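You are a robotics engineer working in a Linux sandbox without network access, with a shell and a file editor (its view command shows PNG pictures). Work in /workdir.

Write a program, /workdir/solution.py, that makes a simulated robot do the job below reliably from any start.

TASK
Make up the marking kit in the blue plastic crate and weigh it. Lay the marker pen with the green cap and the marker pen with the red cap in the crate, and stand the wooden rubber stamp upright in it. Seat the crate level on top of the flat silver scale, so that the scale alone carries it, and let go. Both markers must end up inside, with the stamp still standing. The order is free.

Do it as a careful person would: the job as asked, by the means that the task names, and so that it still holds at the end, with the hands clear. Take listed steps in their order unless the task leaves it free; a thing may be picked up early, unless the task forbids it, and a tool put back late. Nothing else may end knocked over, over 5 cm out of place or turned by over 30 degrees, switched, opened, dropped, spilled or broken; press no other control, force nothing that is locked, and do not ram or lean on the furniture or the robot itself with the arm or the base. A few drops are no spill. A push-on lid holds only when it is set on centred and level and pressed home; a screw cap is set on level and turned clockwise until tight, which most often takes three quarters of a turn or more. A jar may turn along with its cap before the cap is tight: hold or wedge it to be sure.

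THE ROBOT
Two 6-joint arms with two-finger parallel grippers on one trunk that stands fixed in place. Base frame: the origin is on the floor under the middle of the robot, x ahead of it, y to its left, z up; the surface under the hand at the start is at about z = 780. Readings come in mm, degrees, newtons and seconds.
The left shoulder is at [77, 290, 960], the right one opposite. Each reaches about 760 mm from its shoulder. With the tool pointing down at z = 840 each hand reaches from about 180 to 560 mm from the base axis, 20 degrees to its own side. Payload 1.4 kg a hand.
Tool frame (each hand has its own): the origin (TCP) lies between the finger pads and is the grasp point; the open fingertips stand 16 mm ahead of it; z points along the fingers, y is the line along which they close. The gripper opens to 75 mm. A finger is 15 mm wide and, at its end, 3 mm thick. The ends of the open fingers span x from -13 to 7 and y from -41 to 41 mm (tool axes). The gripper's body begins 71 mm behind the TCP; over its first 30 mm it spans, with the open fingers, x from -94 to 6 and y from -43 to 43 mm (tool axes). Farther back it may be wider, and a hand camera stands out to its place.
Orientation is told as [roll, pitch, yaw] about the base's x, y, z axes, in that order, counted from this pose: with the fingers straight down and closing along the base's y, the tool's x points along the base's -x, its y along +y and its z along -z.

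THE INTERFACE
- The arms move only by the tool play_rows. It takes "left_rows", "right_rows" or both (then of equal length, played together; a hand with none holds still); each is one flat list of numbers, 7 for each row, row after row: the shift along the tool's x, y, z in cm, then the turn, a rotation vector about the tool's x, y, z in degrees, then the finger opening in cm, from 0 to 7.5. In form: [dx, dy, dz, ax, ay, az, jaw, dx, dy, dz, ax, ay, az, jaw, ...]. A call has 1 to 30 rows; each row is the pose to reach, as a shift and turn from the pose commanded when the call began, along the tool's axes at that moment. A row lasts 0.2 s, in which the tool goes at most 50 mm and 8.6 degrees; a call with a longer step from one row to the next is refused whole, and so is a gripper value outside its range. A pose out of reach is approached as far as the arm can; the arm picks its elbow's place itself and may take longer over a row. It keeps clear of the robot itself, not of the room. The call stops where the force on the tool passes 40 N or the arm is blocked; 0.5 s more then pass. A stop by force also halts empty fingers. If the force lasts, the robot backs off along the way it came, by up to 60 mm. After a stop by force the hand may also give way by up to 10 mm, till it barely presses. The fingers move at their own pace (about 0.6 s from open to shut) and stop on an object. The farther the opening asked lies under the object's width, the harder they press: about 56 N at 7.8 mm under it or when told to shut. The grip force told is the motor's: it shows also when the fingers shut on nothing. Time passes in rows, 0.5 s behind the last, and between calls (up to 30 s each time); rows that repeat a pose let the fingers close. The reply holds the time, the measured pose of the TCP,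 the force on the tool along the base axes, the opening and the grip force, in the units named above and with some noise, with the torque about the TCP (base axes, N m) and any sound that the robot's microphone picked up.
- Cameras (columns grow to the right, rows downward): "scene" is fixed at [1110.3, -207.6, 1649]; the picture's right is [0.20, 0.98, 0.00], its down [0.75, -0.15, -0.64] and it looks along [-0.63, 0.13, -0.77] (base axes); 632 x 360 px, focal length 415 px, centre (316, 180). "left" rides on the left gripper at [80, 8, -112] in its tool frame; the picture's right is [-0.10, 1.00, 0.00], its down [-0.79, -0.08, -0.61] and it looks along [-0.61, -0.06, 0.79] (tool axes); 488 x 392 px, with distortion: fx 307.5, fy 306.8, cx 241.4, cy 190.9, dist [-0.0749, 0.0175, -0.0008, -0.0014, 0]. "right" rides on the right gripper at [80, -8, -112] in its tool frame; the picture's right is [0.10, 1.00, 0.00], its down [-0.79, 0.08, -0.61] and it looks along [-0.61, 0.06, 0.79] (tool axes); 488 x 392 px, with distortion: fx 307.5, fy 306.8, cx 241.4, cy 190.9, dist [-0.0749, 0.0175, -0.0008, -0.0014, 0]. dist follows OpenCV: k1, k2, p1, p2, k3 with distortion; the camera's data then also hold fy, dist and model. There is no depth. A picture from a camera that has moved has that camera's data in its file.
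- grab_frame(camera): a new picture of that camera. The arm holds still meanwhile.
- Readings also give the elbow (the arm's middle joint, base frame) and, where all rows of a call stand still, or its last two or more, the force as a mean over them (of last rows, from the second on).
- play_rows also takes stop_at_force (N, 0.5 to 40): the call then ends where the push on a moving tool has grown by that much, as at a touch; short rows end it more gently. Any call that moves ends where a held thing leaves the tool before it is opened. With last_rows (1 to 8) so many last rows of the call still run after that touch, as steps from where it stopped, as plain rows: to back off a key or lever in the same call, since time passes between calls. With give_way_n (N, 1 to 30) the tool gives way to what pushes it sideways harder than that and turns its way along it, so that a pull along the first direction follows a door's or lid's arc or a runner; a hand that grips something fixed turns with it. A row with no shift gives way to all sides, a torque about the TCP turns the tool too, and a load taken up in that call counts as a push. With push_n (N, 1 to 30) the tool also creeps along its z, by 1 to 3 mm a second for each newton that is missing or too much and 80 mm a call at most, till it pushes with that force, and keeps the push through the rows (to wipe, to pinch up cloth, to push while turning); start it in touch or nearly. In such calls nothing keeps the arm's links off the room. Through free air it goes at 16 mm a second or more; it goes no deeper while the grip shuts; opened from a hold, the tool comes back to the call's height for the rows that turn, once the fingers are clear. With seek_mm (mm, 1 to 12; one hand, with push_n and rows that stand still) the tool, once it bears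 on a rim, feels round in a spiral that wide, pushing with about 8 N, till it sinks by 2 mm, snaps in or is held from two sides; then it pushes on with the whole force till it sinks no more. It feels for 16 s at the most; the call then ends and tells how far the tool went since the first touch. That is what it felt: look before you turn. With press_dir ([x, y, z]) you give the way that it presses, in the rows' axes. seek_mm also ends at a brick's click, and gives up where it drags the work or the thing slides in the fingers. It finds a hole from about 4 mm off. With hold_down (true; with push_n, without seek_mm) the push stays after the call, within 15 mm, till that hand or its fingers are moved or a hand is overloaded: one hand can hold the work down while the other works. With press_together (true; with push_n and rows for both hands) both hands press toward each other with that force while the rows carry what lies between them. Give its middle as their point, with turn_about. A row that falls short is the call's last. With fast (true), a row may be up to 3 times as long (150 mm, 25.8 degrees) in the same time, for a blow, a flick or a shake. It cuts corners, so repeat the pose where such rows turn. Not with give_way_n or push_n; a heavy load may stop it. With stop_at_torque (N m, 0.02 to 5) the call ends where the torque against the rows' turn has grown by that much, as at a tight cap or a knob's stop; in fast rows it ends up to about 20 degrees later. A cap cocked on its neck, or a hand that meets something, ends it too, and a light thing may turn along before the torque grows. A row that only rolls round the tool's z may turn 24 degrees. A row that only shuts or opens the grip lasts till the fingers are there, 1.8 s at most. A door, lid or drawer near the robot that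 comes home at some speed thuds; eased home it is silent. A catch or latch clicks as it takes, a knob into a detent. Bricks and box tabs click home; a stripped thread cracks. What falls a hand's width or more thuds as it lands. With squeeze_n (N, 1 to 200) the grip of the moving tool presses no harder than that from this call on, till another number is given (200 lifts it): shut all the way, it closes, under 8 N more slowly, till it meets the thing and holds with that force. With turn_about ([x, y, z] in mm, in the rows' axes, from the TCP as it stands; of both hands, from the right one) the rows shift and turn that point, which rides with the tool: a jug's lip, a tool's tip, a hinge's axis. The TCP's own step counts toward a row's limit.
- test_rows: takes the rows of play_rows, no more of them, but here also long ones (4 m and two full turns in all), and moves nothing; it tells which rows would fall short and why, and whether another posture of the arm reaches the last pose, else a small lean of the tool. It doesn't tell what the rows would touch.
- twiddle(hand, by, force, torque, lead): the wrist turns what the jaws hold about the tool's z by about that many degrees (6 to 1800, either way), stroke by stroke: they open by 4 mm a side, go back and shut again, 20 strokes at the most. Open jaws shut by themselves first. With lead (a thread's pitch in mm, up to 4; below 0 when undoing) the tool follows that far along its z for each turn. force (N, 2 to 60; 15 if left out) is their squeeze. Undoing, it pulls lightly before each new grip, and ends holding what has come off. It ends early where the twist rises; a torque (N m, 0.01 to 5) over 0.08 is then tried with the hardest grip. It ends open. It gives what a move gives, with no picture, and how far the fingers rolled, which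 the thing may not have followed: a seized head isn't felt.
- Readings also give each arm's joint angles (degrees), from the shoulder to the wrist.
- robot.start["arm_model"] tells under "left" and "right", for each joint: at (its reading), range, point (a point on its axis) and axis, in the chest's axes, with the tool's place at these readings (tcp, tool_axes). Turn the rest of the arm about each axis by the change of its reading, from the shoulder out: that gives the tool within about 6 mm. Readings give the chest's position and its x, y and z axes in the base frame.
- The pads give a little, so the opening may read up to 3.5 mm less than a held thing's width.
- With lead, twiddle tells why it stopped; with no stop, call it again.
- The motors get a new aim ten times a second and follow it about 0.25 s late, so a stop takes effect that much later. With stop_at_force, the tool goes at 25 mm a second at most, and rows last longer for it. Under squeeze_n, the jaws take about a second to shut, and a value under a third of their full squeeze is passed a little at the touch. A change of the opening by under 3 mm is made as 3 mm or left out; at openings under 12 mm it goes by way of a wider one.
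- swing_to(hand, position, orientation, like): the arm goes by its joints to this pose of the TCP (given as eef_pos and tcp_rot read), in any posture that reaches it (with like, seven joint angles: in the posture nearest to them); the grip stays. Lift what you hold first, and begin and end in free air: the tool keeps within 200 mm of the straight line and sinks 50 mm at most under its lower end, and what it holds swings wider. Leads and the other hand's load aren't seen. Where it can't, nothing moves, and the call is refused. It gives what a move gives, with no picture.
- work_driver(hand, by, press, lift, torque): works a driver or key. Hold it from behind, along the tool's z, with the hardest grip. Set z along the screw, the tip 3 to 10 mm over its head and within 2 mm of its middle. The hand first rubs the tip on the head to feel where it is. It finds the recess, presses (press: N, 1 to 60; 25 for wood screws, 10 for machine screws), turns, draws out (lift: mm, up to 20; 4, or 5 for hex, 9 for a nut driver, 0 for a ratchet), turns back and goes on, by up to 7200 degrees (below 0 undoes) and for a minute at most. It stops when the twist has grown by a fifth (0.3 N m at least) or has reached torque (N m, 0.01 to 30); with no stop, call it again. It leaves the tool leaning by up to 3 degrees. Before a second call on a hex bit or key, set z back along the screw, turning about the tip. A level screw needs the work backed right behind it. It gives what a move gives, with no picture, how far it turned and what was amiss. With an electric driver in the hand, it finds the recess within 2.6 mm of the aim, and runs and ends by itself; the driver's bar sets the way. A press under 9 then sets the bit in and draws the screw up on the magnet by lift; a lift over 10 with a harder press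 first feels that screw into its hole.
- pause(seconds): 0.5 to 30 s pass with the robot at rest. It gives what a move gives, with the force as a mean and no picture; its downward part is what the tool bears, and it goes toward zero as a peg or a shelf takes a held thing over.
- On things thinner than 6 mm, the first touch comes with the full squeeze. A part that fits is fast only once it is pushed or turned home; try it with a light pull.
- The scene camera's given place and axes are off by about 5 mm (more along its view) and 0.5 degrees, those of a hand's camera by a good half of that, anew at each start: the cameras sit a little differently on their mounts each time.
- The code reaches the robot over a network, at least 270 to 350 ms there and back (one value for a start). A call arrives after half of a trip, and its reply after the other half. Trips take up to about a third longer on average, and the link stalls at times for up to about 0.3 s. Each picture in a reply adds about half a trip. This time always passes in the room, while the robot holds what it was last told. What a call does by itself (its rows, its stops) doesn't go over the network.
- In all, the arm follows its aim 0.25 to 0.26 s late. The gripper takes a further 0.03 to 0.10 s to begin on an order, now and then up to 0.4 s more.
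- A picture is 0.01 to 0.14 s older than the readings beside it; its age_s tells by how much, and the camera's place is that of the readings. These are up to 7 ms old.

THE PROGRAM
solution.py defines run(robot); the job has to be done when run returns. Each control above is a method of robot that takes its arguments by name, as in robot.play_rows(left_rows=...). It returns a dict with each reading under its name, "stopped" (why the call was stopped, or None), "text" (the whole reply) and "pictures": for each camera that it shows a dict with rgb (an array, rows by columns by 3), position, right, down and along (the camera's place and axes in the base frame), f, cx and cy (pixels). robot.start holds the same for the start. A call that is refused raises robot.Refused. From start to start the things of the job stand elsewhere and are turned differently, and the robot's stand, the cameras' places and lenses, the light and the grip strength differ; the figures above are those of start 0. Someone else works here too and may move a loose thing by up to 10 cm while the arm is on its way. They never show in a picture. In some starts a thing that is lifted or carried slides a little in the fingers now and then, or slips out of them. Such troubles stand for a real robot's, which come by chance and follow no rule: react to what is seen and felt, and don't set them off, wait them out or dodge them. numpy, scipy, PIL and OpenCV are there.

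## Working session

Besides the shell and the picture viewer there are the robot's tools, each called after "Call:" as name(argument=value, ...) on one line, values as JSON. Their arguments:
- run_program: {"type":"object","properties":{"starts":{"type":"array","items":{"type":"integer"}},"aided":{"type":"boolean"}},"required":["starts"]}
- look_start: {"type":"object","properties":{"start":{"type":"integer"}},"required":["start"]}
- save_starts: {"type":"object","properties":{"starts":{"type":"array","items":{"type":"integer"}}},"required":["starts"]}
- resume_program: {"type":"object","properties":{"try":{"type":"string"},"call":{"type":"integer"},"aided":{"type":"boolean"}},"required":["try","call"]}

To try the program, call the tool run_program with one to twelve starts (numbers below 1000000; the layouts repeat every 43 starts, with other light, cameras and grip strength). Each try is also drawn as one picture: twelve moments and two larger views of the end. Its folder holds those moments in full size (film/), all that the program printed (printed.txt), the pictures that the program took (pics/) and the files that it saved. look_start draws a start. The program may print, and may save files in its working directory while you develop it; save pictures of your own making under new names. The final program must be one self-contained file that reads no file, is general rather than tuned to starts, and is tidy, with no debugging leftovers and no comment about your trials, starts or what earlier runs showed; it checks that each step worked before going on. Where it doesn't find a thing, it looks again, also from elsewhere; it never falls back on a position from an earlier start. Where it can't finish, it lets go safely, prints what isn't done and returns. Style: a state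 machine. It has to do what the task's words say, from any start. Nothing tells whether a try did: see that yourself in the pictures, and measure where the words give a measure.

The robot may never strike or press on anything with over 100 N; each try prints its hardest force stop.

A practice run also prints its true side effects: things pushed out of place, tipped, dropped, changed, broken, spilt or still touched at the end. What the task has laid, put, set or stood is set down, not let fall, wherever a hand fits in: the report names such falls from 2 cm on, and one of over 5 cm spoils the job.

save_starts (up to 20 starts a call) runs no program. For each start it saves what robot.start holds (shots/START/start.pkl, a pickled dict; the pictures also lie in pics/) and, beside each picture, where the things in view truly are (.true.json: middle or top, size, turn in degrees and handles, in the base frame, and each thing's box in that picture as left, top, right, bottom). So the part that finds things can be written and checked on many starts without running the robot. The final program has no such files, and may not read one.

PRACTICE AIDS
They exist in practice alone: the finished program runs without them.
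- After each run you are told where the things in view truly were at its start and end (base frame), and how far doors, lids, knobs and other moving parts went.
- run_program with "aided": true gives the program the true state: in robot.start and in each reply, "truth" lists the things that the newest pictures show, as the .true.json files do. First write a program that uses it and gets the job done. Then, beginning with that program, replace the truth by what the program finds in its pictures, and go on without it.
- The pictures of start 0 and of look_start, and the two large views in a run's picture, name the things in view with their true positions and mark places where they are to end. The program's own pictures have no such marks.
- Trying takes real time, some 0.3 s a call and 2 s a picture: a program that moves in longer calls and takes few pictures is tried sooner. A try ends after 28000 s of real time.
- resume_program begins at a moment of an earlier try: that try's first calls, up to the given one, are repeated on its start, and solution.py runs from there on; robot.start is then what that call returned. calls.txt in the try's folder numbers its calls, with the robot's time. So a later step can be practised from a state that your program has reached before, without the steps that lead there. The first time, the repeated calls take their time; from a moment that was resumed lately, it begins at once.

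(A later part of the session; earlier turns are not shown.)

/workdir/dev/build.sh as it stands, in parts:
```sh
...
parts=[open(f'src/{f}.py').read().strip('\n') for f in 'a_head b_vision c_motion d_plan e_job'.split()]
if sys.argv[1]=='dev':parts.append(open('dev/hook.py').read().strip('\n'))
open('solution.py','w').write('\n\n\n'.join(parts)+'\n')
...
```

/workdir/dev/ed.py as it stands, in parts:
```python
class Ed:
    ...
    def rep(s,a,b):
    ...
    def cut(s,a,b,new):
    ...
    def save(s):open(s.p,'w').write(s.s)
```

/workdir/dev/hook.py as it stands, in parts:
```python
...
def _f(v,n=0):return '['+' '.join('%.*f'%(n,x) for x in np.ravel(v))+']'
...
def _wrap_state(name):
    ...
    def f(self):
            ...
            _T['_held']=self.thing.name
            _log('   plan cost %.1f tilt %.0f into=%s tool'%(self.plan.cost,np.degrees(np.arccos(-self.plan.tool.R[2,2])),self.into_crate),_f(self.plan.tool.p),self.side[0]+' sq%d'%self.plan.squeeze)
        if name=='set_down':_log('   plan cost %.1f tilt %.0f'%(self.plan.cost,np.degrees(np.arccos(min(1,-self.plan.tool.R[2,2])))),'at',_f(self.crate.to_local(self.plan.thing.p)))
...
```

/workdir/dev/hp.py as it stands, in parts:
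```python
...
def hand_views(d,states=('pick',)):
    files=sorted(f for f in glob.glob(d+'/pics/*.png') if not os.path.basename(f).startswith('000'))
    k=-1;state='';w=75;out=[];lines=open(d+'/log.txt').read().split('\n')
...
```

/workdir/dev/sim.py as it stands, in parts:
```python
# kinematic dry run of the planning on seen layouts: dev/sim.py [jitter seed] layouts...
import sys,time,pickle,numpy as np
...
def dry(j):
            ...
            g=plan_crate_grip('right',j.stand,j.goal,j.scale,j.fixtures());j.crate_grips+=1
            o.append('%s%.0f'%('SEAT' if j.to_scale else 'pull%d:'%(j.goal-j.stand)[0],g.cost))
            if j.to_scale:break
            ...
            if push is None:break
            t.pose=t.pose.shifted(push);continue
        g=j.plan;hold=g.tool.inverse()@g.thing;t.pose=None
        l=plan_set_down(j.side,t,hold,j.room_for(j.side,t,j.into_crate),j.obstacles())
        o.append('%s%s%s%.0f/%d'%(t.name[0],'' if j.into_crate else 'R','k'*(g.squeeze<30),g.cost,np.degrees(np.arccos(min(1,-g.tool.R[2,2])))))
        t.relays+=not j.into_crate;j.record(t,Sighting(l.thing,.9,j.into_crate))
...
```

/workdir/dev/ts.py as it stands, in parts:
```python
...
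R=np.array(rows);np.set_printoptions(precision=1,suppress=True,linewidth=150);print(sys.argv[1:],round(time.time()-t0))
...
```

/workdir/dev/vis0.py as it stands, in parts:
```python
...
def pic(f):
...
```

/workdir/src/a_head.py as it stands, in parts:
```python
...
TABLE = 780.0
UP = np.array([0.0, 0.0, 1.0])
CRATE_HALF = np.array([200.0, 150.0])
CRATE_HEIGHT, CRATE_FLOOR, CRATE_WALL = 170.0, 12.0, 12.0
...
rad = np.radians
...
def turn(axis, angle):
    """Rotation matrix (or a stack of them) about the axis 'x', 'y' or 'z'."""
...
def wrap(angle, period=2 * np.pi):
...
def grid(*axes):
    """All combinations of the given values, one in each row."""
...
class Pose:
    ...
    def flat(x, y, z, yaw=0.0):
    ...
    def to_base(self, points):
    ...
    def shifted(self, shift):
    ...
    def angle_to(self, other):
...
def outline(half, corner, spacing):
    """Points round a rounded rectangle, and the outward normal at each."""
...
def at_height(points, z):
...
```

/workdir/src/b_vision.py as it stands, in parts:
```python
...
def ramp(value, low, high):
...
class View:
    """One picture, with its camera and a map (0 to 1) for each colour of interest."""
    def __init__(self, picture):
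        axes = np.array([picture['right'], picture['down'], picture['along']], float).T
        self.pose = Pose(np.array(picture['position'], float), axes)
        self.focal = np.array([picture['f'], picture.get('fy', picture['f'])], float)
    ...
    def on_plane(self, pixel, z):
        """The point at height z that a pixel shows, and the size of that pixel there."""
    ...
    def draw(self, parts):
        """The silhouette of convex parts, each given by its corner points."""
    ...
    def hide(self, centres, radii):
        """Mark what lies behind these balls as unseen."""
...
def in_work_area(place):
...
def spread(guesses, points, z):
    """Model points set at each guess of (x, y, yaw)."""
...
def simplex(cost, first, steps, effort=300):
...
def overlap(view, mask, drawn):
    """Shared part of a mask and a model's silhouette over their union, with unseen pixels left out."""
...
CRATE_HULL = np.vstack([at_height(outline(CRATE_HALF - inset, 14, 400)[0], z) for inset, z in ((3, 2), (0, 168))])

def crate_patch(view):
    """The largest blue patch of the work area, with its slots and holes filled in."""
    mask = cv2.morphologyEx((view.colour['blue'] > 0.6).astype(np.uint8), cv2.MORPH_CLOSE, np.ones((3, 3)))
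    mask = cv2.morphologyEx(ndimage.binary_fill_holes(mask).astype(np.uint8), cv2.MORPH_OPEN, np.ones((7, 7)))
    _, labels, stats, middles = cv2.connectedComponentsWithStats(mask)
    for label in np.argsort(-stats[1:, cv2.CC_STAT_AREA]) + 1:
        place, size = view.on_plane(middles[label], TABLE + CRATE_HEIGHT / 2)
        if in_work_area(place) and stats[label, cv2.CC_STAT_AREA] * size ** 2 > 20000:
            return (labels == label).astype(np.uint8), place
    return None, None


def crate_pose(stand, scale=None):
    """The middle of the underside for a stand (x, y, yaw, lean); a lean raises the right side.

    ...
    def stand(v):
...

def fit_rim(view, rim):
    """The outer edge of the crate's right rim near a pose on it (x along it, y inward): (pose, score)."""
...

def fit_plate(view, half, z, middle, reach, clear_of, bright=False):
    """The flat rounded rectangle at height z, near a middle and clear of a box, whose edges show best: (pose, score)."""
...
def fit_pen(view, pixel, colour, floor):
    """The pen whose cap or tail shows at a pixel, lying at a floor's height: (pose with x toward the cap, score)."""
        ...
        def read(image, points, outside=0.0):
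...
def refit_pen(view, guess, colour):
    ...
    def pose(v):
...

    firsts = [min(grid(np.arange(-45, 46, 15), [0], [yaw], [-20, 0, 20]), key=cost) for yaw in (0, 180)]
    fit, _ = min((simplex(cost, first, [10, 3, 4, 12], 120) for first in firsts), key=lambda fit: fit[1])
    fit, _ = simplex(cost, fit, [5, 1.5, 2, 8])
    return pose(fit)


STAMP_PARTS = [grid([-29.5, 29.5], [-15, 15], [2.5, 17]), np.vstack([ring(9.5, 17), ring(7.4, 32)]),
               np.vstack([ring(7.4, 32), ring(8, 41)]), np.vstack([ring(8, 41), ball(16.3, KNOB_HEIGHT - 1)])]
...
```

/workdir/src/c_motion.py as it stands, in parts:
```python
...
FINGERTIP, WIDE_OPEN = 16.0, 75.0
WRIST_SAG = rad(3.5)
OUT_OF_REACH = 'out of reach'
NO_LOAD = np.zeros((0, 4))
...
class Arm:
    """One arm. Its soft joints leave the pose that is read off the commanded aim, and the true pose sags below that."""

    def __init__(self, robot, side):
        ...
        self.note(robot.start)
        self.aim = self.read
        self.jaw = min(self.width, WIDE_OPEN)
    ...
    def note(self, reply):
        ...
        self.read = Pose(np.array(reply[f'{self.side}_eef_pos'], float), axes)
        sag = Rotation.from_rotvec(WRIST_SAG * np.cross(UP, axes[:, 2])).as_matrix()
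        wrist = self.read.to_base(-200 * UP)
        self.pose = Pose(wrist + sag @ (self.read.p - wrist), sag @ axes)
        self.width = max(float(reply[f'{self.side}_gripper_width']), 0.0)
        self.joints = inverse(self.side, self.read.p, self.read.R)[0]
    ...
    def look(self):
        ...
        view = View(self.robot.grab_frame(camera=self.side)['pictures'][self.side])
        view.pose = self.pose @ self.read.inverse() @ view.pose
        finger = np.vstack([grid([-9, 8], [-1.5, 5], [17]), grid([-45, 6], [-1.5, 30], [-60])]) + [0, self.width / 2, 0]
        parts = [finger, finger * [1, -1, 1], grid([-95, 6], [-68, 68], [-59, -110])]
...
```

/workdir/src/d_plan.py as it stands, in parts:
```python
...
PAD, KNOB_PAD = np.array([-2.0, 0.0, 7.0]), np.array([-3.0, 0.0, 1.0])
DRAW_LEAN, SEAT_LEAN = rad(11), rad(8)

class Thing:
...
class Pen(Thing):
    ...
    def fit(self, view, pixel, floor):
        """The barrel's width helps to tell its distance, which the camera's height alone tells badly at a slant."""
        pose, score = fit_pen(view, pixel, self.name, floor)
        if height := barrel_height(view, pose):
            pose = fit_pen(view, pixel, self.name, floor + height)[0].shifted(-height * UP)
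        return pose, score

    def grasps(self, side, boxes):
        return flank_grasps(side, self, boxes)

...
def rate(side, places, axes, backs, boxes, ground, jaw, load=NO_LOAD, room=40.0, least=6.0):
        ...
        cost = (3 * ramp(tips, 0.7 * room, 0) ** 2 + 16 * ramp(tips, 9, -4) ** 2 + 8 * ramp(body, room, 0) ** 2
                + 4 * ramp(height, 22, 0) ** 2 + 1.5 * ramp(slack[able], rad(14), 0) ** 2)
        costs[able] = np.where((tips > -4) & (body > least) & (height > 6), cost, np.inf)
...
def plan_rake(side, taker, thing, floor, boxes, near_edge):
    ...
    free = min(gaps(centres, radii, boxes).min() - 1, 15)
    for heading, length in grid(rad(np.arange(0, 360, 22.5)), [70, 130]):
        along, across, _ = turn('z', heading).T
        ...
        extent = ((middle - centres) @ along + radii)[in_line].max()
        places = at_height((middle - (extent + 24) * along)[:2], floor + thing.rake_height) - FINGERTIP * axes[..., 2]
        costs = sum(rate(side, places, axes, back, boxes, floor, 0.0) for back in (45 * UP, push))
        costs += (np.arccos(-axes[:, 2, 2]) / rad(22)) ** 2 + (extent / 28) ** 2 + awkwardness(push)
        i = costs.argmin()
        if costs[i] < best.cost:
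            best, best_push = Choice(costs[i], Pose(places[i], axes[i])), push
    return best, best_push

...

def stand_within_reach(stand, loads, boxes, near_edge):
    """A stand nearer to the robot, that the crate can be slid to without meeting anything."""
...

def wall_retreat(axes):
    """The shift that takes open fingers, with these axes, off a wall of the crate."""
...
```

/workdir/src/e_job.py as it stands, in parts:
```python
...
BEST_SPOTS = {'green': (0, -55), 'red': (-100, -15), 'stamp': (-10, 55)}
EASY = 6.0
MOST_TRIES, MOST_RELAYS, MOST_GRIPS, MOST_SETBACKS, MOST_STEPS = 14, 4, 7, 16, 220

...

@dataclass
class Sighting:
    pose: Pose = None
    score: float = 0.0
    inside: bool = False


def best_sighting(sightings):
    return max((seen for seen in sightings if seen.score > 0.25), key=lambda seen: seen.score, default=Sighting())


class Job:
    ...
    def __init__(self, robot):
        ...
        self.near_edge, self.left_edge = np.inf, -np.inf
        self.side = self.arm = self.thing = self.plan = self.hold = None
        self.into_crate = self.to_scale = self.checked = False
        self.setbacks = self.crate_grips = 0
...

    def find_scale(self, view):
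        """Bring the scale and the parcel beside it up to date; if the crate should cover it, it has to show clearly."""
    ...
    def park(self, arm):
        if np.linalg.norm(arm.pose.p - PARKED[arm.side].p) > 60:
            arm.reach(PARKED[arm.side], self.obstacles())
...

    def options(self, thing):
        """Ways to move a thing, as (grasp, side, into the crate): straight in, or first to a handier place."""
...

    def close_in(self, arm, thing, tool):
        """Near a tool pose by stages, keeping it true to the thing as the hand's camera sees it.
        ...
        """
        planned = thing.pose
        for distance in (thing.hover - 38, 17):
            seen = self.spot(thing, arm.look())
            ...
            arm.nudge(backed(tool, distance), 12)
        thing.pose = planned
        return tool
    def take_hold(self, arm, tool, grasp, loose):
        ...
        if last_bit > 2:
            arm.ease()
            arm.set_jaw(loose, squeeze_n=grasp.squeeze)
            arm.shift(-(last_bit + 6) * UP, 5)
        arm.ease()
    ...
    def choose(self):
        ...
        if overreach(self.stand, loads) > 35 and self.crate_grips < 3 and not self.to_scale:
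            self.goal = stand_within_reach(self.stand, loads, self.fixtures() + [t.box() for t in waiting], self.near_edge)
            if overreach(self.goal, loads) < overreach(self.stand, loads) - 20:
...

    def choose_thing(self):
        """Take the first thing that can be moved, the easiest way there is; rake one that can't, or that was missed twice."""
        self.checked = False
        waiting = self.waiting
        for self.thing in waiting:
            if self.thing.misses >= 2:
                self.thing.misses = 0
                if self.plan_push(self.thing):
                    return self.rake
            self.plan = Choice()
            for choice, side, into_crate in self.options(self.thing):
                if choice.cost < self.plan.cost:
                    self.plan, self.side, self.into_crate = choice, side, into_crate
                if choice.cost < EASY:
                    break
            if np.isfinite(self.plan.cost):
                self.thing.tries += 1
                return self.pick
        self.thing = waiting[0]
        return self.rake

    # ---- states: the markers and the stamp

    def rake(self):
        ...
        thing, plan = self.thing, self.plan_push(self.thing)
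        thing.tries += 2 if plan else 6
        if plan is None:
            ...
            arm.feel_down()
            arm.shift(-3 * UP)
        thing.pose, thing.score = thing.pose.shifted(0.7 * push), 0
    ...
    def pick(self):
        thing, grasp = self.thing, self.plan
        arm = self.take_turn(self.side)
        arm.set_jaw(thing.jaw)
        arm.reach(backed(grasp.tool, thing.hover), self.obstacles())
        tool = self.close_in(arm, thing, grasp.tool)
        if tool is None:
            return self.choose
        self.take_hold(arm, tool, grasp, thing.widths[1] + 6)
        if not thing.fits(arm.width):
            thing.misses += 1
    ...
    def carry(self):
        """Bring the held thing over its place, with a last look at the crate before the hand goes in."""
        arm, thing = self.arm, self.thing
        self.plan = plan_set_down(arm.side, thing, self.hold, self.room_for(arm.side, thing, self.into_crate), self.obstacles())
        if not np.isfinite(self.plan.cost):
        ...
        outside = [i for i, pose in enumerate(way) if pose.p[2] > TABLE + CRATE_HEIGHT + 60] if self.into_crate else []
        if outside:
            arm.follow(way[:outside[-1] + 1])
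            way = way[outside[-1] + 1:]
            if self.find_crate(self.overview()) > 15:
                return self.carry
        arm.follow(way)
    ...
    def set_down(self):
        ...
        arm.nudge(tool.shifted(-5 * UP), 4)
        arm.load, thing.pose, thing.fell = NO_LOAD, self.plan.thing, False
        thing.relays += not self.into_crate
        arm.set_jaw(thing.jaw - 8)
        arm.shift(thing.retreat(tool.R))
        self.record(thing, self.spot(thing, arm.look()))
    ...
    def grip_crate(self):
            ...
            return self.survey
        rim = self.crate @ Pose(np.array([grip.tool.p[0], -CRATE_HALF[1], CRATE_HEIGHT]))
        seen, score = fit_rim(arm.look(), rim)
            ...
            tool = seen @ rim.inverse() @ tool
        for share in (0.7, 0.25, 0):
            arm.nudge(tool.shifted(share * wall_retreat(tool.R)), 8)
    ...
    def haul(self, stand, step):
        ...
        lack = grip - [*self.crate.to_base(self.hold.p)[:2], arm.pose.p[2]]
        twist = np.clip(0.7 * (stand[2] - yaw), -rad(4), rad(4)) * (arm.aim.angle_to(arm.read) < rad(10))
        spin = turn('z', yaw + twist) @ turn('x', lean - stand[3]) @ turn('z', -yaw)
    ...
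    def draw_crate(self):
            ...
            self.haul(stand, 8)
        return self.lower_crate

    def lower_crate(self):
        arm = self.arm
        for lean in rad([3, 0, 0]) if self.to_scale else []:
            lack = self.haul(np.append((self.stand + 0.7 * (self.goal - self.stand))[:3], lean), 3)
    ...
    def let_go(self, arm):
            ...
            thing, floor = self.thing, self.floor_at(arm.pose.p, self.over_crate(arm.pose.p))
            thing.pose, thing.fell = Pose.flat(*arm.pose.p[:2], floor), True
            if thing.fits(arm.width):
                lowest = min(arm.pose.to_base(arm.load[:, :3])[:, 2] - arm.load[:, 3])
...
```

```bash
cd /workdir; python3 - <<'P'
import sys,re;sys.path.insert(0,'dev')
from ed import Ed
e=Ed('src/c_motion.py')
e.rep('WRIST_SAG = rad(3.5)\n','')
e.rep('"""One arm. Its soft joints leave the pose that is read off the commanded aim, and the true pose sags below that."""','"""One arm. Its soft joints leave the tool\'s pose some way off the commanded aim."""')
e.cut("        sag = Rotation","        self.width = max","")
e.rep("        view.pose = self.pose @ self.read.inverse() @ view.pose\n","")
e.s=e.s.replace('self.read','self.pose');e.save()
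e=Ed('src/b_vision.py')
e.cut('def fit_rim(','def fit_plate(','')
e.cut('def crate_patch(','def crate_pose(','''def crate_patch(view):
    """The largest blue patch of the work area and those near it, which an arm may have cut off; holes are filled in."""
    mask = cv2.morphologyEx((view.colour['blue'] > 0.6).astype(np.uint8), cv2.MORPH_CLOSE, np.ones((3, 3)))
    mask = cv2.morphologyEx(ndimage.binary_fill_holes(mask).astype(np.uint8), cv2.MORPH_OPEN, np.ones((7, 7)))
    _, labels, stats, middles = cv2.connectedComponentsWithStats(mask)
    places, sizes = zip(*(view.on_plane(middle, TABLE + CRATE_HEIGHT / 2) for middle in middles))
    for label in np.argsort(-stats[1:, cv2.CC_STAT_AREA]) + 1:
        if in_work_area(places[label]) and stats[label, cv2.CC_STAT_AREA] * sizes[label] ** 2 > 20000:
            near = np.linalg.norm(np.array(places) - places[label], axis=1) < 330
            return mask & near[labels], places[label]
    return None, None


''')
e.rep("for yaw in (0, 180)]\n    fit, _ = min((simplex(cost, first, [10","for yaw in yaws]\n    fit, _ = min((simplex(cost, first, [10")
e.rep("    firsts = [min(grid(np.arange(-45","    yaws = (0, 180) if abs(ray @ guess.R[:, 0]) > 0.6 else (0,)\n    firsts = [min(grid(np.arange(-45")
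e.rep("    return pose(fit)\n\n\nSTAMP","    return pose(fit) if abs(fit[3] * ray[2]) < 35 else guess\n\n\nSTAMP")
e=Ed('src/d_plan.py')
e.cut('''        """The barrel's width helps''','''    def grasps(self, side, boxes):
        return flank''','''        pose, score = fit_pen(view, pixel, self.name, floor)
        near = score > 0.25 and np.linalg.norm(pose.p - view.pose.p) < 320
        return refit_pen(view, pose, self.name) if near else pose, score

''')
e.rep("+ 1.5 * ramp(slack[able], rad(14), 0) ** 2)","+ 1.5 * ramp(slack[able], rad(14), 0) ** 2 + 3 * ramp(slack[able], rad(4), 0))")
e.cut('def stand_within_reach(','def wall_retreat(','''def stand_within_reach(stand, loads, fixtures, near_edge):
    """A stand nearer to the robot, that the crate can be slid to without meeting anything or crowding its loads."""
    dx, dy, yaw = grid(np.arange(-200, 1, 10), np.arange(-40, 61, 10), [0, -stand[2] / 2, -stand[2]]).T
    stands = stand + np.stack([dx, dy, yaw, 0 * yaw], -1)
    rim = at_height(outline(CRATE_HALF, 14, 15)[0], 0)

    def room(boxes, shares):
        return np.min([gaps(spread(stand + share * (stands - stand), rim, TABLE + 9), 0, boxes) for share in shares], (0, 2))

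    costs = ((np.maximum(overreach(stands, loads) + 15, 0) / 20) ** 2 + (dx / 150) ** 2 + (dy / 40) ** 2
             + (stands[:, 2] / rad(12)) ** 2 + (np.maximum(near_edge + 80 - stands[:, 0], 0) / 5) ** 2
             + (np.maximum(35 - room(fixtures, (0.4, 0.7, 1)), 0) / 8) ** 2)
    for _, thing in loads:
        if thing.in_crate is None:
            free = room([thing.box()], (0.4, 0.7, 1))
            costs += (np.maximum(65 - free, 0) / 18) ** 2 + (np.maximum(min(50, *room([thing.box()], [0])) - free, 0) / 3) ** 2
    return stands[costs.argmin()]


''')
e.rep('''    for heading, length in grid(rad(np.arange(0, 360, 22.5)), [70, 130]):''','''    for heading, length, lead in grid(rad(np.arange(0, 360, 22.5)), [70, 130], [24, 40]):''')
e.rep("(extent + 24) * along)","(extent + lead) * along)")
e.rep("(45 * UP, push))\n","(45 * UP, push + lead * along))\n")
e.rep("+ (extent / 28) ** 2 + awkwardness(push)","+ (extent / 28) ** 2 + awkwardness(push) - lead / 10")
e.rep("Choice(costs[i], Pose(places[i], axes[i])), push\n","Choice(costs[i], Pose(places[i], axes[i])), push + (lead - 24) * along\n")
e.rep("push + lead * along))","push))")
e=Ed('src/e_job.py')
e.s=e.s.replace('arm.read','arm.pose');e.save()
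e.cut("        rim = self.crate @ Pose(np.array([grip","        for share in (0.7","")
e.rep("self.fixtures() + [t.box() for t in waiting], self.near_edge)","self.fixtures(), self.near_edge)")
e.rep("MOST_STEPS = 14, 4, 7, 16, 220","MOST_STEPS = 16, 4, 7, 18, 300")
e.rep("EASY = 6.0","EASY, FAR = 6.0, 635.0")
e.rep('''    def find_scale(self''','''    def crate_moved(self):
        """Whether the scene camera shows the crate elsewhere than it was; an arm may hide it."""
        try:
            return self.find_crate(self.overview()) > 15
        except Setback:
            return False

    def find_scale(self''')
e.s=e.s.replace("if self.find_crate(self.overview()) > 15:","if self.crate_moved():");e.save()
e.rep('''        self.find_crate(self.overview())
        self.hold = self.crate''','''        self.crate_moved()
        self.hold = self.crate''')
e.cut("        planned = thing.pose\n        for distance","        thing.pose = planned",'''        planned, score = thing.pose, 0.0
        for distance in (thing.hover - 38, 17):
            seen = self.spot(thing, arm.look())
            if seen.pose is None:
                thing.score = 0
                return None
            if seen.score > score - 0.12 or seen.pose.R[2, 2] < planned.R[2, 2] - 0.5:
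                change = seen.pose @ planned.inverse()
                now = Pose(seen.pose.p, turn('z', wrap(change.yaw, np.pi if thing.upright else 2 * np.pi)) @ planned.R)
                tool, planned, score = now @ planned.inverse() @ tool, now, seen.score
                if (change.R[2, 2] < 0.95 or np.linalg.norm(now.p - thing.pose.p) > 45 or now.angle_to(thing.pose) > rad(20)
                        or inverse(arm.side, tool.p, tool.R)[1] < -rad(2)):
                    self.record(thing, seen)
                    return None
            arm.nudge(backed(tool, distance), 12)
''')
e.rep('''        if tool is None:
            return self.choose
''','''        if tool is None:
            thing.misses += 0.5
            return self.choose
''')
e.cut('''    def choose_thing(self):''','''        self.thing = waiting[0]''','''    def choose_thing(self):
        """Take the first thing that can be moved, the easiest way there is, but rather rake one that is hard to get."""
        self.checked = False
        waiting = self.waiting
        for self.thing in waiting:
            self.plan = Choice()
            for choice, side, into_crate in self.options(self.thing):
                if choice.cost < self.plan.cost:
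                    self.plan, self.side, self.into_crate = choice, side, into_crate
                if choice.cost < EASY:
                    break
            if np.isfinite(self.plan.cost):
                far = np.linalg.norm((self.thing.pose.p - shoulder(self.side))[:2]) > FAR
                hard = self.thing.misses >= 2 or (far and abs(self.plan.tool.R[2, 1]) > 0.2 and self.thing.tries < 8)
                if hard and self.plan_push(self.thing):
                    return self.rake
                self.thing.tries += 1
                return self.pick
''')
e.rep("thing.tries += 2 if plan else 6","thing.tries, thing.misses = thing.tries + (1 if plan else 6), 0")
e.rep("arm.shift(-3 * UP)","arm.shift(-9 * UP)")
e.rep('''            thing.pose, thing.fell = Pose.flat(*arm.pose.p[:2], floor), True
            if thing.fits(arm.width):''','''            thing.pose, thing.fell = Pose.flat(*arm.pose.p[:2], floor), not thing.fits(arm.width)
            if not thing.fell:''')
e=Ed('dev/hook.py');e.s=e.s.replace('self.read','self.pose');e.s=re.sub(r"_logged\('fit_rim'.*\n","",e.s);e.save()
e=Ed('dev/sim.py')
e.rep("t.pose=t.pose.shifted(push);continue","t.pose=t.pose.shifted(push*.4);t.tries+=1;continue").rep("np.degrees(np.arccos(min(1,-g.tool.R[2,2])))))","np.degrees(np.arccos(min(1,-g.tool.R[2,2]))))+('r%d'%np.degrees(np.arcsin(abs(g.tool.R[2,1]))))*(t.name=='red'))")
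e.rep("'pull%d:'%(j.goal-j.stand)[0]","'pull%d,%d:'%(*(j.goal-j.stand)[:2],)")
P
dev/build.sh dev; grep -n "narrow_down\|\.read\b" src/*.py | cut -c1-80; export OMP_NUM_THREADS=1; (python3 dev/sim.py 2 3 5 7 10 12 > /tmp/a & python3 dev/sim.py 13 15 16 27 28 4 0 > /tmp/b; wait); cat /tmp/a /tmp/b; python3 - <<'P'
exec(open('dev/hp.py').read())
v=View(pic('runs/021_start5/pics/086_scene.png'));m,p=crate_patch(v);print(m.dtype,m.sum(),p)
P
```

```text
1684 solution.py
src/b_vision.py:96:def narrow_down(score, best, spans, rounds=5, count=5):
src/b_vision.py:256:    fits = [narrow_down(score, first, [8, 8, rad(7)]) for fi
2 pull-90,0:2 g2/16 r5/22r0 s10/24 SEAT1; 3 pull-50,30:1 g1/7 s2/22 RAKEr 24 RAKEr 7 r5/22r21 SEAT1; 5 pull-140,0:1 g1/10 r24/45r7 s9/23 SEAT1; 7 pull-130,0:1 g1/16 s5/37 RAKEr 15 RAKEr 5 r4/15r14 SEAT1; 10 pull-150,0:2 g2/0 r6/39r14 pull0,50:1 s8/38 SEAT1; 12 pull-160,0:2 g1/7 r5/38r7 s7/33 SEAT1; 13 g4/15 r7/22r21 s7/24 SEAT1; 15 g1/0 r8/37r0 s2/30 SEAT1; 16 pull-90,10:1 g1/0 rR11/45r0 r2/22r0 s3/30 SEAT1; 27 pull-120,0:1 g0/0 r5/30r21 s4/16 SEAT1; 28 pull-70,0:1 g2/7 RAKEr 17 r5/36r21 s3/14 SEAT1; 4 g2/14 pull-100,0:1 r2/23r7 s5/26 SEAT1; 0 pull-130,-10:1 g1/0 r3/16r7 s4/30 SEAT1; uint8 11694 [573.24731934  95.41578605 865.        ]
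```

```bash
cd /workdir; python3 - <<'P'
import sys,re;sys.path.insert(0,'dev')
from ed import Ed
e=Ed('src/e_job.py')
e.rep("EASY, FAR = 6.0, 635.0","EASY, FAIR, FAR = 6.0, 13.0, 635.0")
e.cut('    def options(self, thing):','    def close_in(','''    def best_move(self, thing):
        """The easiest way to move a thing: straight into the crate, or first to a handier place."""
        def transfer(side, what, into_crate):
            grasp, landing = plan_transfer(side, what, self.room_for(side, thing, into_crate), self.obstacles(thing))
            return Move(thing, side, grasp, into_crate, grasp.cost), landing

        near, moves = self.side_for(thing.pose.p), []
        for side in (near, OTHER[near]):
            moves.append(transfer(side, thing, True)[0])
            if moves[-1].cost < EASY:
                return moves[-1]
        if thing.relays < MOST_RELAYS:
            relay, landing = transfer(near, thing, False)
            if np.isfinite(relay.cost):
                moved = copy.copy(thing)
                moved.pose = landing.thing
                relay.cost = 2 + 0.8 * relay.cost + min(transfer(near, moved, True)[0].cost, 20)
                moves.append(relay)
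        return min(moves, key=lambda move: move.cost)

''')
e.rep('''def best_sighting(''','''@dataclass
class Move:
    thing: Thing
    side: str
    grasp: Choice
    into_crate: bool
    cost: float


def best_sighting(''')
e.cut('''    def choose_thing(self):''','''    # ---- states: the markers''','''    def choose_thing(self):
        """Take the first thing that is fairly easy to move, or else the easiest; rather rake one that is hard to get."""
        self.checked = False
        moves = []
        for thing in self.waiting:
            moves.append(self.best_move(thing))
            if moves[-1].cost < FAIR:
                break
        move = self.move = min(moves, key=lambda move: move.cost)
        thing = self.thing = move.thing
        if not np.isfinite(move.cost):
            return self.rake
        far = np.linalg.norm((thing.pose.p - shoulder(move.side))[:2]) > FAR
        slanted = abs(move.grasp.tool.R[2, 1]) > 0.2
        hard = thing.misses >= 2 or (far and slanted and thing.tries < MOST_TRIES / 2)
        return self.rake if hard and self.plan_push(thing) else self.pick

''')
e.rep('''        thing, grasp = self.thing, self.plan
        arm = self.take_turn(self.side)
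''','''        thing, grasp = self.thing, self.move.grasp
        thing.tries += 1
        arm = self.take_turn(self.move.side)
''')
e.rep('''        self.side = self.arm = self.thing = self.plan = self.hold = None
        self.into_crate = self.to_scale = self.checked = False''','''        self.arm = self.thing = self.move = self.hold = self.landing = None
        self.to_scale = self.checked = False''')
e.cut('''        arm, thing = self.arm, self.thing
        self.plan = plan_set_down''','''        if outside:''','''        arm, thing, into_crate = self.arm, self.thing, self.move.into_crate
        self.landing = plan_set_down(arm.side, thing, self.hold, self.room_for(arm.side, thing, into_crate), self.obstacles())
        if not np.isfinite(self.landing.cost):
            raise Setback(f'there is no room to set down {thing.title}')
        way = arm.way_to(self.landing.tool.shifted(40 * UP), self.obstacles())
        outside = [i for i, pose in enumerate(way) if into_crate and pose.p[2] > TABLE + CRATE_HEIGHT + 60]
''')
e.s=e.s.replace('self.plan.tool','self.landing.tool').replace('self.plan.thing','self.landing.thing').replace('not self.into_crate','not self.move.into_crate');e.save()
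e=Ed('dev/hook.py')
e.rep("%(self.plan.cost,np.degrees(np.arccos(-self.plan.tool.R[2,2])),self.into_crate),_f(self.plan.tool.p),self.side[0]+' sq%d'%self.plan.squeeze)","%(self.move.cost,np.degrees(np.arccos(min(1,-self.move.grasp.tool.R[2,2]))),self.move.into_crate),_f(self.move.grasp.tool.p),self.move.side[0]+' sq%d roll %d'%(self.move.grasp.squeeze,np.degrees(np.arcsin(self.move.grasp.tool.R[2,1]))))")
e.s=e.s.replace('self.plan.','self.landing.');e.save()
e=Ed('dev/sim.py')
e.rep("g=j.plan;","j.side,j.into_crate=j.move.side,j.move.into_crate;g=j.move.grasp;g.cost=j.move.cost;t.tries+=1;")
P
grep -n "self.plan\b\|self.side\b\|self.into_crate" src/e_job.py; dev/build.sh dev; python3 dev/sim.py 5 2
```

```text
1694 solution.py
5 pull-140,0:1 g1/10 s9/23 r5/45r7 SEAT1; 2 pull-90,0:2 g2/16 r5/22r0 s10/24 SEAT1; 
```

Call:
run_program(starts=[28,3,7,10,12,5,16], aided=true)

```text
start 28: the program ran to its end; ended at 336 s after 140 calls; force stops 0; side effects: none; picture: runs/022_start28/film.png
truly, at the start (base frame, mm): marker pen middle [376.0, -243.0, 789.0], turned -159.0 degrees; route crate top [617.0, 71.0, 792.0], turned 7.0 degrees; marker pen middle [731.0, 357.0, 789.0], turned -132.0 degrees; rubber stamp middle [475.0, 350.0, 819.0], turned 122.0 degrees; plastic crate middle [617.0, 71.0, 865.0], turned 7.0 degrees; kitchen scale middle [610.0, -250.0, 789.0], turned 179.0 degrees; kitchen scale tare button middle [543.0, -159.0, 799.0], slid to -0.0 (shut 0.0, open 2.0)
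truly, at the end (base frame, mm): marker pen middle [633.0, -204.0, 818.0], turned -11.0 degrees; route crate top [609.0, -238.0, 810.0], turned 0.0 degrees; marker pen middle [482.0, -292.0, 819.0], turned 93.0 degrees; rubber stamp middle [634.0, -170.0, 849.0], turned -177.0 degrees; plastic crate middle [609.0, -238.0, 883.0], turned 0.0 degrees; kitchen scale middle [610.0, -250.0, 789.0], turned 179.0 degrees
truly, parts that move: kitchen scale tare button slides from 0 (shut) to 2 (open) mm: -0 at the start, -0 to 2 on the way, 2 at the end; printer lid turns from 0 (shut) to 105 (open) degrees: -0 at the start, -0 to -0 on the way, -0 at the end; print key slides from 0 (shut) to 3 (open) mm: -0 at the start, -0 to -0 on the way, -0 at the end
Done: the kit is in the crate, and the crate on the scale.
calls 140 pics 37 clock 335.3 setbacks 0

start 3: the program ran to its end; ended at 377 s after 167 calls; force stops 0; side effects: none; picture: runs/022_start3/film.png
truly, at the start (base frame, mm): marker pen middle [423.0, -257.0, 789.0], turned -44.0 degrees; route crate top [576.0, 2.0, 792.0], turned 0.0 degrees; marker pen middle [772.0, 311.0, 789.0], turned -79.0 degrees; rubber stamp middle [426.0, 348.0, 819.0], turned 111.0 degrees; plastic crate middle [576.0, 2.0, 865.0], turned 0.0 degrees; kitchen scale middle [671.0, -290.0, 789.0], turned 89.0 degrees
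truly, at the end (base frame, mm): marker pen middle [664.0, -331.0, 819.0], turned 134.0 degrees; route crate top [670.0, -299.0, 810.0], turned 3.0 degrees; marker pen middle [565.0, -320.0, 819.0], turned 74.0 degrees; rubber stamp middle [695.0, -266.0, 849.0], turned -164.0 degrees; plastic crate middle [670.0, -299.0, 883.0], turned 3.0 degrees; kitchen scale middle [680.0, -318.0, 789.0], turned 100.0 degrees
truly, parts that move: kitchen scale tare button slides from 0 (shut) to 2 (open) mm: -0 at the start, -0 to -0 on the way, -0 at the end; print key slides from 0 (shut) to 3 (open) mm: -0 at the start, -0 to -0 on the way, -0 at the end; printer lid turns from 0 (shut) to 105 (open) degrees: -0 at the start, -0 to -0 on the way, -0 at the end
Setback in draw_crate: the right arm was stopped: stopped in row 9 (right hand): the held thing left the tool; the commanded pose is now the measured one
Done: the kit is in the crate, and the crate on the scale.
calls 167 pics 43 clock 376.6 setbacks 1

start 7: the program ran to its end; ended at 366 s after 157 calls; force stops 0; side effects: none; picture: runs/022_start7/film.png
truly, at the start (base frame, mm): marker pen middle [421.0, -329.0, 789.0], turned -146.0 degrees; route crate top [628.0, -76.0, 792.0], turned -177.0 degrees; marker pen middle [743.0, 193.0, 789.0], turned -105.0 degrees; rubber stamp middle [436.0, 157.0, 819.0], turned -57.0 degrees; plastic crate middle [628.0, -76.0, 865.0], turned -177.0 degrees; kitchen scale middle [648.0, -393.0, 789.0], turned -76.0 degrees; kitchen scale tare button middle [576.0, -481.0, 799.0], slid to -0.0 (shut 0.0, open 2.0)
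truly, at the end (base frame, mm): marker pen middle [636.0, -412.0, 819.0], turned 117.0 degrees; route crate top [640.0, -380.0, 810.0], turned 178.0 degrees; marker pen middle [555.0, -342.0, 819.0], turned -74.0 degrees; rubber stamp middle [728.0, -351.0, 849.0], turned -15.0 degrees; plastic crate middle [640.0, -380.0, 883.0], turned 178.0 degrees; kitchen scale middle [648.0, -393.0, 789.0], turned -76.0 degrees
truly, parts that move: kitchen scale tare button slides from 0 (shut) to 2 (open) mm: -0 at the start, -0 to 2 on the way, 2 at the end; print key slides from 0 (shut) to 3 (open) mm: -0 at the start, -0 to -0 on the way, -0 at the end; printer lid turns from 0 (shut) to 105 (open) degrees: -0 at the start, -0 to -0 on the way, -0 at the end
Done: the kit is in the crate, and the crate on the scale.
calls 157 pics 40 clock 365.3 setbacks 0

start 10: the program ran to its end; ended at 340 s after 157 calls; force stops 1, the hardest at 40 N; side effects: none; picture: runs/022_start10/film.png
truly, at the start (base frame, mm): marker pen middle [503.0, -394.0, 789.0], turned 111.0 degrees; route crate top [726.0, 15.0, 792.0], turned -170.0 degrees; marker pen middle [691.0, 248.0, 789.0], turned 24.0 degrees; rubber stamp middle [694.0, 349.0, 819.0], turned -27.0 degrees; plastic crate middle [726.0, 15.0, 865.0], turned -170.0 degrees; kitchen scale middle [768.0, -288.0, 789.0], turned 90.0 degrees
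truly, at the end (base frame, mm): marker pen middle [700.0, -310.0, 818.0], turned -45.0 degrees; route crate top [749.0, -287.0, 810.0], turned 179.0 degrees; marker pen middle [649.0, -349.0, 818.0], turned -76.0 degrees; rubber stamp middle [817.0, -279.0, 849.0], turned -16.0 degrees; plastic crate middle [749.0, -287.0, 883.0], turned 179.0 degrees; kitchen scale middle [768.0, -288.0, 789.0], turned 90.0 degrees
truly, parts that move: kitchen scale tare button slides from 0 (shut) to 2 (open) mm: -0 at the start, -0 to -0 on the way, -0 at the end
Done: the kit is in the crate, and the crate on the scale.
calls 157 pics 43 clock 339.6 setbacks 0

start 12: the program ran to its end; ended at 280 s after 132 calls; force stops 0; side effects: none; picture: runs/022_start12/film.png
truly, at the start (base frame, mm): marker pen middle [405.0, -338.0, 789.0], turned -173.0 degrees; route crate top [697.0, 50.0, 792.0], turned 1.0 degrees; marker pen middle [717.0, 279.0, 789.0], turned -11.0 degrees; rubber stamp middle [461.0, 352.0, 819.0], turned 126.0 degrees; plastic crate middle [697.0, 50.0, 865.0], turned 1.0 degrees; kitchen scale middle [666.0, -293.0, 789.0], turned 82.0 degrees
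truly, at the end (base frame, mm): marker pen middle [617.0, -289.0, 820.0], turned -48.0 degrees; route crate top [664.0, -277.0, 810.0], turned -2.0 degrees; marker pen middle [537.0, -319.0, 819.0], turned -120.0 degrees; rubber stamp middle [690.0, -227.0, 849.0], turned -164.0 degrees; plastic crate middle [664.0, -277.0, 883.0], turned -2.0 degrees; kitchen scale middle [666.0, -293.0, 789.0], turned 82.0 degrees
truly, parts that move: kitchen scale tare button slides from 0 (shut) to 2 (open) mm: 2 at the start, 2 to 2 on the way, 2 at the end
Done: the kit is in the crate, and the crate on the scale.
calls 132 pics 36 clock 279.9 setbacks 0

start 5: the program ran to its end; ended at 346 s after 157 calls; force stops 0; side effects: none; picture: runs/022_start5/film.png
truly, at the start (base frame, mm): marker pen middle [473.0, -465.0, 789.0], turned 89.0 degrees; route crate top [693.0, -20.0, 792.0], turned -2.0 degrees; marker pen middle [698.0, 199.0, 789.0], turned -14.0 degrees; rubber stamp middle [543.0, 239.0, 819.0], turned -138.0 degrees; plastic crate middle [693.0, -20.0, 865.0], turned -2.0 degrees; kitchen scale middle [639.0, -380.0, 789.0], turned 88.0 degrees
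truly, at the end (base frame, mm): marker pen middle [608.0, -358.0, 819.0], turned -48.0 degrees; route crate top [633.0, -339.0, 810.0], turned 0.0 degrees; marker pen middle [679.0, -215.0, 820.0], turned -1.0 degrees; rubber stamp middle [527.0, -359.0, 849.0], turned 90.0 degrees; plastic crate middle [632.0, -339.0, 883.0], turned 0.0 degrees; kitchen scale middle [639.0, -380.0, 789.0], turned 88.0 degrees
truly, parts that move: print key slides from 0 (shut) to 3 (open) mm: -0 at the start, -0 to -0 on the way, -0 at the end
Setback in pick: the fingers did not get the green marker (0 mm)
Done: the kit is in the crate, and the crate on the scale.
calls 157 pics 43 clock 345.5 setbacks 1

start 16: the program ran to its end; ended at 402 s after 189 calls; force stops 0; side effects: none; picture: runs/022_start16/film.png
truly, at the start (base frame, mm): marker pen middle [466.0, -335.0, 789.0], turned -20.0 degrees; route crate top [599.0, -28.0, 792.0], turned 0.0 degrees; marker pen middle [731.0, 186.0, 789.0], turned -18.0 degrees; rubber stamp middle [651.0, 279.0, 819.0], turned 9.0 degrees; plastic crate middle [599.0, -28.0, 865.0], turned 0.0 degrees; kitchen scale middle [731.0, -328.0, 789.0], turned -92.0 degrees
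truly, at the end (base frame, mm): marker pen middle [662.0, -355.0, 820.0], turned 130.0 degrees; route crate top [697.0, -327.0, 810.0], turned -1.0 degrees; marker pen middle [580.0, -352.0, 818.0], turned -80.0 degrees; rubber stamp middle [757.0, -301.0, 849.0], turned -20.0 degrees; plastic crate middle [697.0, -327.0, 883.0], turned -1.0 degrees; kitchen scale middle [731.0, -328.0, 789.0], turned -92.0 degrees
truly, parts that move: kitchen scale tare button slides from 0 (shut) to 2 (open) mm: -0 at the start, -0 to 2 on the way, 2 at the end; left charging contact slides from 0 (shut) to 2 (open) mm: -0 at the start, -0 to -0 on the way, -0 at the end; printer lid turns from 0 (shut) to 105 (open) degrees: -0 at the start, -0 to -0 on the way, -0 at the end
Done: the kit is in the crate, and the crate on the scale.
calls 189 pics 54 clock 401.1 setbacks 0
```

```bash
cd /workdir; awk '/^grip_crate/{n++} n==2' runs/022_start3/log.txt | grep -vE "pic |fit_plate|spot|nudge" | head -22 | cut -c1-118 | sed -E 's/^ +//'; grep -B7 -A1 STOPPED runs/022_start10/log.txt | cut -c1-100| sed -E 's/^ +//'; awk '/^pick/{n++} n==1||n==2' runs/022_start5/log.txt | grep -E "spot green|n=4|plan cost|!!" | head -9| cut -c1-100| sed -E 's/^ +//'
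```

```text
grip_crate #111 t=272 
goal [641 -286 0 0]
plan_crate_grip 1.1 [-90 -144 145] tilt 30
#112 r n=2 at [214 -430 1064] off [0 -1 -0] [-0 0 0] F [0 -1 1] w 74.7
#113 r n=17 at [381 -119 993] off [-6 -1 0] [-0 1 0] F [-3 -3 -2] w 74.7
crate [501.3 10.9 -2.7 0.0] err [-11 -15 0] -0.7 tilt 0
#115 r n=4 at [397 -127 975] off [-1 1 4] [0 -0 -0] F [-1 2 3] w 74.7
#116 r n=5 at [400 -130 942] off [-0 -1 4] [-0 -1 -0] F [-1 -0 0] w 74.7
#117 r n=3 at [405 -127 926] off [0 1 5] [0 -1 -0] F [-2 -0 1] w 74.7
#118 r n=4 at [406 -127 925] off [1 2 4] [-1 -1 2] F [0 1 2] w 10.2
crate [503.3 5.3 -2.3 0.0] err [-10 -16 0] -0.3 tilt 0
raise_crate #119 t=289 
#120 r n=12 at [398 -105 963] off [-8 -7 -9] [-1 3 -1] F [-6 -7 -7] w 9.9
crate [504.4 2.4 -3.6 11.0] err [-4 -16 25] 2.4 tilt 0 scale [671 -290] stamp 0
#122 r n=3 at [400 -102 971] off [-6 -4 -14] [-1 3 -0] F [-7 -7 -8] w 9.9
crate [504.2 3.5 -4.4 11.0] err [-4 -17 21] 0.6 tilt 2 scale [671 -290] stamp 2
draw_crate #123 t=295 
#124 r n=10 at [429 -156 967] off [-9 10 -22] [1 4 2] F [-1 1 -6] w 9.9
crate [519.4 -34.6 2.7 11.0] err [-3 -15 22] 0.7 tilt 2 scale [671 -290] stamp 2
#126 r n=10 at [452 -213 974] off [-18 20 -24] [3 6 4] F [-5 2 -9] w 9.9
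crate [531.1 -83.2 6.3 11.0] err [-8 -10 18] 1.3 tilt 2 scale [673 -299] stamp 2
#128 STOPPED stopped in row 9 (right hand): the held thing left the tool; the commanded pose is now the measured on
#63 l n=9 at [484 -60 851] off [4 2 6] [-0 -1 1] F [-0 1 2] w 15.7
set_down #63 t=142 
plan cost 2.4 tilt 38 at [-101 -60 21]
#64 l n=4 at [481 -60 823] off [5 5 10] [1 -1 1] F [-4 4 4] w 15.7
nudge miss [1.2 2.9 4.0]
#65 l n=6 at [485 -66 822] off [11 2 32] [-1 -2 1] F [-0 3 10] w 15.7
nudge miss [5.4 -3.5 22.0]
#66 STOPPED stopped in row 1 (left hand): the force on the tool passed its limit at 40 N (the rea
#66 SHORT stopped in row 1 (left hand) the force on the tool passed its limit at 40 N (the readin
plan cost 2.4 tilt 10 into=True tool [459 -493 796] r sq40 roll 7
spot green 0.67 [469 -464 793] yaw 91 up 1.0 err [-4 1] 2 | true [473 -465 789] tilt 0
#29 r n=4 at [466 -506 832] off [-1 -1 3] [-0 0 -0] F [-10 5 0] w 43.8
spot green 0.31 [462 -405 793] yaw 92 up 1.0 err [-7 -2] 2 | true [469 -403 789] tilt 0
#32 r n=4 at [471 -503 802] off [3 -4 10] [-1 -1 -0] F [0 -1 4] w 43.8
#35 r n=4 at [471 -504 802] off [0 -1 1] [0 0 -0] F [-1 1 -0] w 0.0
!! Setback('the fingers did not get the green marker (0 mm)')
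spot green 0.77 [462 -395 789] yaw 87 up 1.0 err [-7 8] -3 | true [469 -403 789] tilt 0
plan cost 2.1 tilt 16 into=True tool [454 -394 796] r sq40 roll 14
```

```bash
cd /workdir; cat > dev/tlean.py <<'P'
exec(open('dev/hp.py').read())
import sys
def cases(d):
    files=sorted(f for f in glob.glob(d+'/pics/*.png') if not os.path.basename(f).startswith('000'))
    k=-1;state='';arm=None;out=[]
    for l in open(d+'/log.txt'):
        if re.match('[a-z]',l):state=l.split()[0]
        if ' pic ' in l:k+=1
        m=re.match(r'   #\d+ r n=\d+ at \[(.*?)\]',l)
        if m:arm=np.array(m[1].split(),float)
        m=re.match(r'   plan_crate_grip.*tilt (\d+)',l)
        if m:pitch=rad(-int(m[1]))
        m=re.match(r'   fit_plate \[(.*?)\] (\S+) .*true',l)
        if m and state=='survey' and not out:scale=Pose(np.array(m[1].split(),float),turn('z',rad(float(m[2]))))
        m=re.match(r'   crate \[(.*?)\].* tilt (\d+)',l)
        if m and state in('grip_crate','raise_crate','draw_crate','lower_crate'):
            st=np.array(m[1].split(),float);st[2:]=rad(st[2:]);out.append((state,files[k],st,int(m[2]),arm,pitch,scale))
    return out
R=[]
for d in sys.argv[1:]:
    C=cases(d);o=[]
    for i,(state,f,st,tilt,arm,pitch,scale) in enumerate(C):
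        if not(st[3]>.1 or (state=='grip_crate' and i+1<len(C) and C[i+1][0]=='raise_crate')):continue
        v=View(pic(f));ax=turn('z',st[2])@turn('x',-st[3])@tool_axes(0,0,pitch)
        v.hide(*body_balls('right',inverse('right',arm,ax)[0],10));v.hide(*body_balls('left',rad([40,-25,105,75,90,0]),75))
        mask,_=crate_patch(v)
        cost=lambda u:-overlap(v,mask,v.draw([crate_pose([u[0],u[1],rad(u[2]),rad(u[3])]).to_base(CRATE_HULL)]))
        u,c=min((simplex(cost,[*st[:2],np.degrees(st[2]),l],[8,8,2,3]) for l in(2,10)),key=lambda r:r[1]);u,c=simplex(cost,u,[4,4,1,2])
        o.append('%d:%.0f'%(tilt,u[3]))
    print(d[6:].replace('_start','s'),' '.join(o),end='; ')
P
export OMP_NUM_THREADS=1; python3 dev/tlean.py runs/022_* runs/021_start{1,27} > /tmp/a &  python3 dev/tlean.py runs/020_* runs/015_start{13,9,21} > /tmp/b; wait; cat /tmp/a /tmp/b
```

```text
22s10 0:2 8:10 9:11 7:9 10:13 9:14 9:8 7:10 7:12; 22s12 0:-0 10:11 9:10 9:9 10:11 9:9 8:10; 22s16 0:5 8:9 10:10 10:11 9:10 9:12 9:7 9:8 7:8 6:9 0:5 4:8 6:11 7:12 7:12; 22s28 0:2 10:12 8:11 10:13 10:14 8:14 7:14; 22s3 0:3 0:3 2:5 2:5 2:5 0:2 7:11 9:13 9:11 9:12 7:10 6:11; 22s5 0:3 10:13 10:14 11:14 10:12 10:13 10:14 8:12 7:12; 22s7 0:0 9:5 10:8 10:8 10:5 9:6 8:6 6:6; 21s1 0:2 10:12 10:12 9:10 10:12 12:12 8:11 7:10; 21s27 0:0 9:8 10:10 10:10 10:10 10:14 10:14 8:13; 20s13 0:5 11:13 9:12 11:14 11:14 8:14 8:14; 20s14 0:0 9:10 10:10 10:9 10:10 10:11 8:11 7:12; 20s19 0:3 10:12 8:12 10:14 10:13 9:10 7:11 6:8; 20s2 0:1 10:9 10:10 9:8 11:11 11:11 9:10 7:12; 20s25 0:0 9:8 9:8 10:11 9:7 10:8 11:11 8:9; 20s26 0:4 10:11 10:12 8:11 10:11 10:8 9:8 8:8; 20s27 0:1 10:9 10:10 10:9 11:11 10:14 10:15 7:13; 20s28 0:3 10:12 10:13 9:12 4:10 6:8 4:8 2:11; 15s13 0:5 10:12 11:13 9:13 5:10 6:10 2:10 1:9; 15s9 0:3 9:13 10:14 9:12 9:12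 9:12 8:10 8:10 7:10; 15s21 0:-4 11:7 11:10 10:7 11:10 11:10 10:10 9:7 7:7; 
```

```bash
cd /workdir; for r in 020_start28 015_start13; do grep -E "crate \[.*scale" runs/$r/log.txt | tail -9 | sed -E 's/.*crate \[\S+ (\S+) .*tilt ([0-9]+) scale \[(.*)\].*/\1 t\2 \3;/' | tr '\n' ' '; echo; done; python3 - <<'P'
import sys,re;sys.path.insert(0,'dev')
from ed import Ed
Ed('src/d_plan.py').rep("DRAW_LEAN, SEAT_LEAN = rad(11), rad(8)","DRAW_LEAN, SEAT_LEAN = rad(15), rad(10)")
e=Ed('src/e_job.py')
e.cut("            if seen.score > score - 0.12","            arm.nudge(backed(tool, distance), 12)",'''            change = seen.pose @ planned.inverse()
            now = Pose(seen.pose.p, turn('z', wrap(change.yaw, np.pi if thing.upright else 2 * np.pi)) @ planned.R)
            elsewhere = change.R[2, 2] < 0.95 or np.linalg.norm(now.p - thing.pose.p) > 45 or now.angle_to(thing.pose) > rad(20)
            if seen.score > score - 0.12:
                tool, planned, score = now @ planned.inverse() @ tool, now, seen.score
            if elsewhere or inverse(arm.side, tool.p, tool.R)[1] < -rad(2):
                self.record(thing, seen)
                return None
''')
e.rep("        arm.set_jaw(thing.jaw - 8)\n","        arm.ease()\n        arm.set_jaw(thing.jaw - 8)\n")
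e.rep("rad([3, 0, 0]) if","rad([6, 3, 0, 0]) if")
P
dev/build.sh dev
```

```text
61.5 t0 610 -250; 71.1 t10 610 -250; 73.5 t10 610 -250; 32.1 t9 610 -250; -24.3 t4 610 -251; -114.4 t6 617 -276; -184.4 t4 617 -276; -215.1 t2 617 -276; -226.1 t0 617 -276; 
79.0 t10 560 -228; 79.7 t11 560 -228; 33.1 t9 560 -228; -40.2 t5 560 -228; -108.7 t6 560 -228; -182.8 t2 560 -228; -209.5 t1 560 -228; -212.0 t0 560 -228; 
1695 solution.py
```

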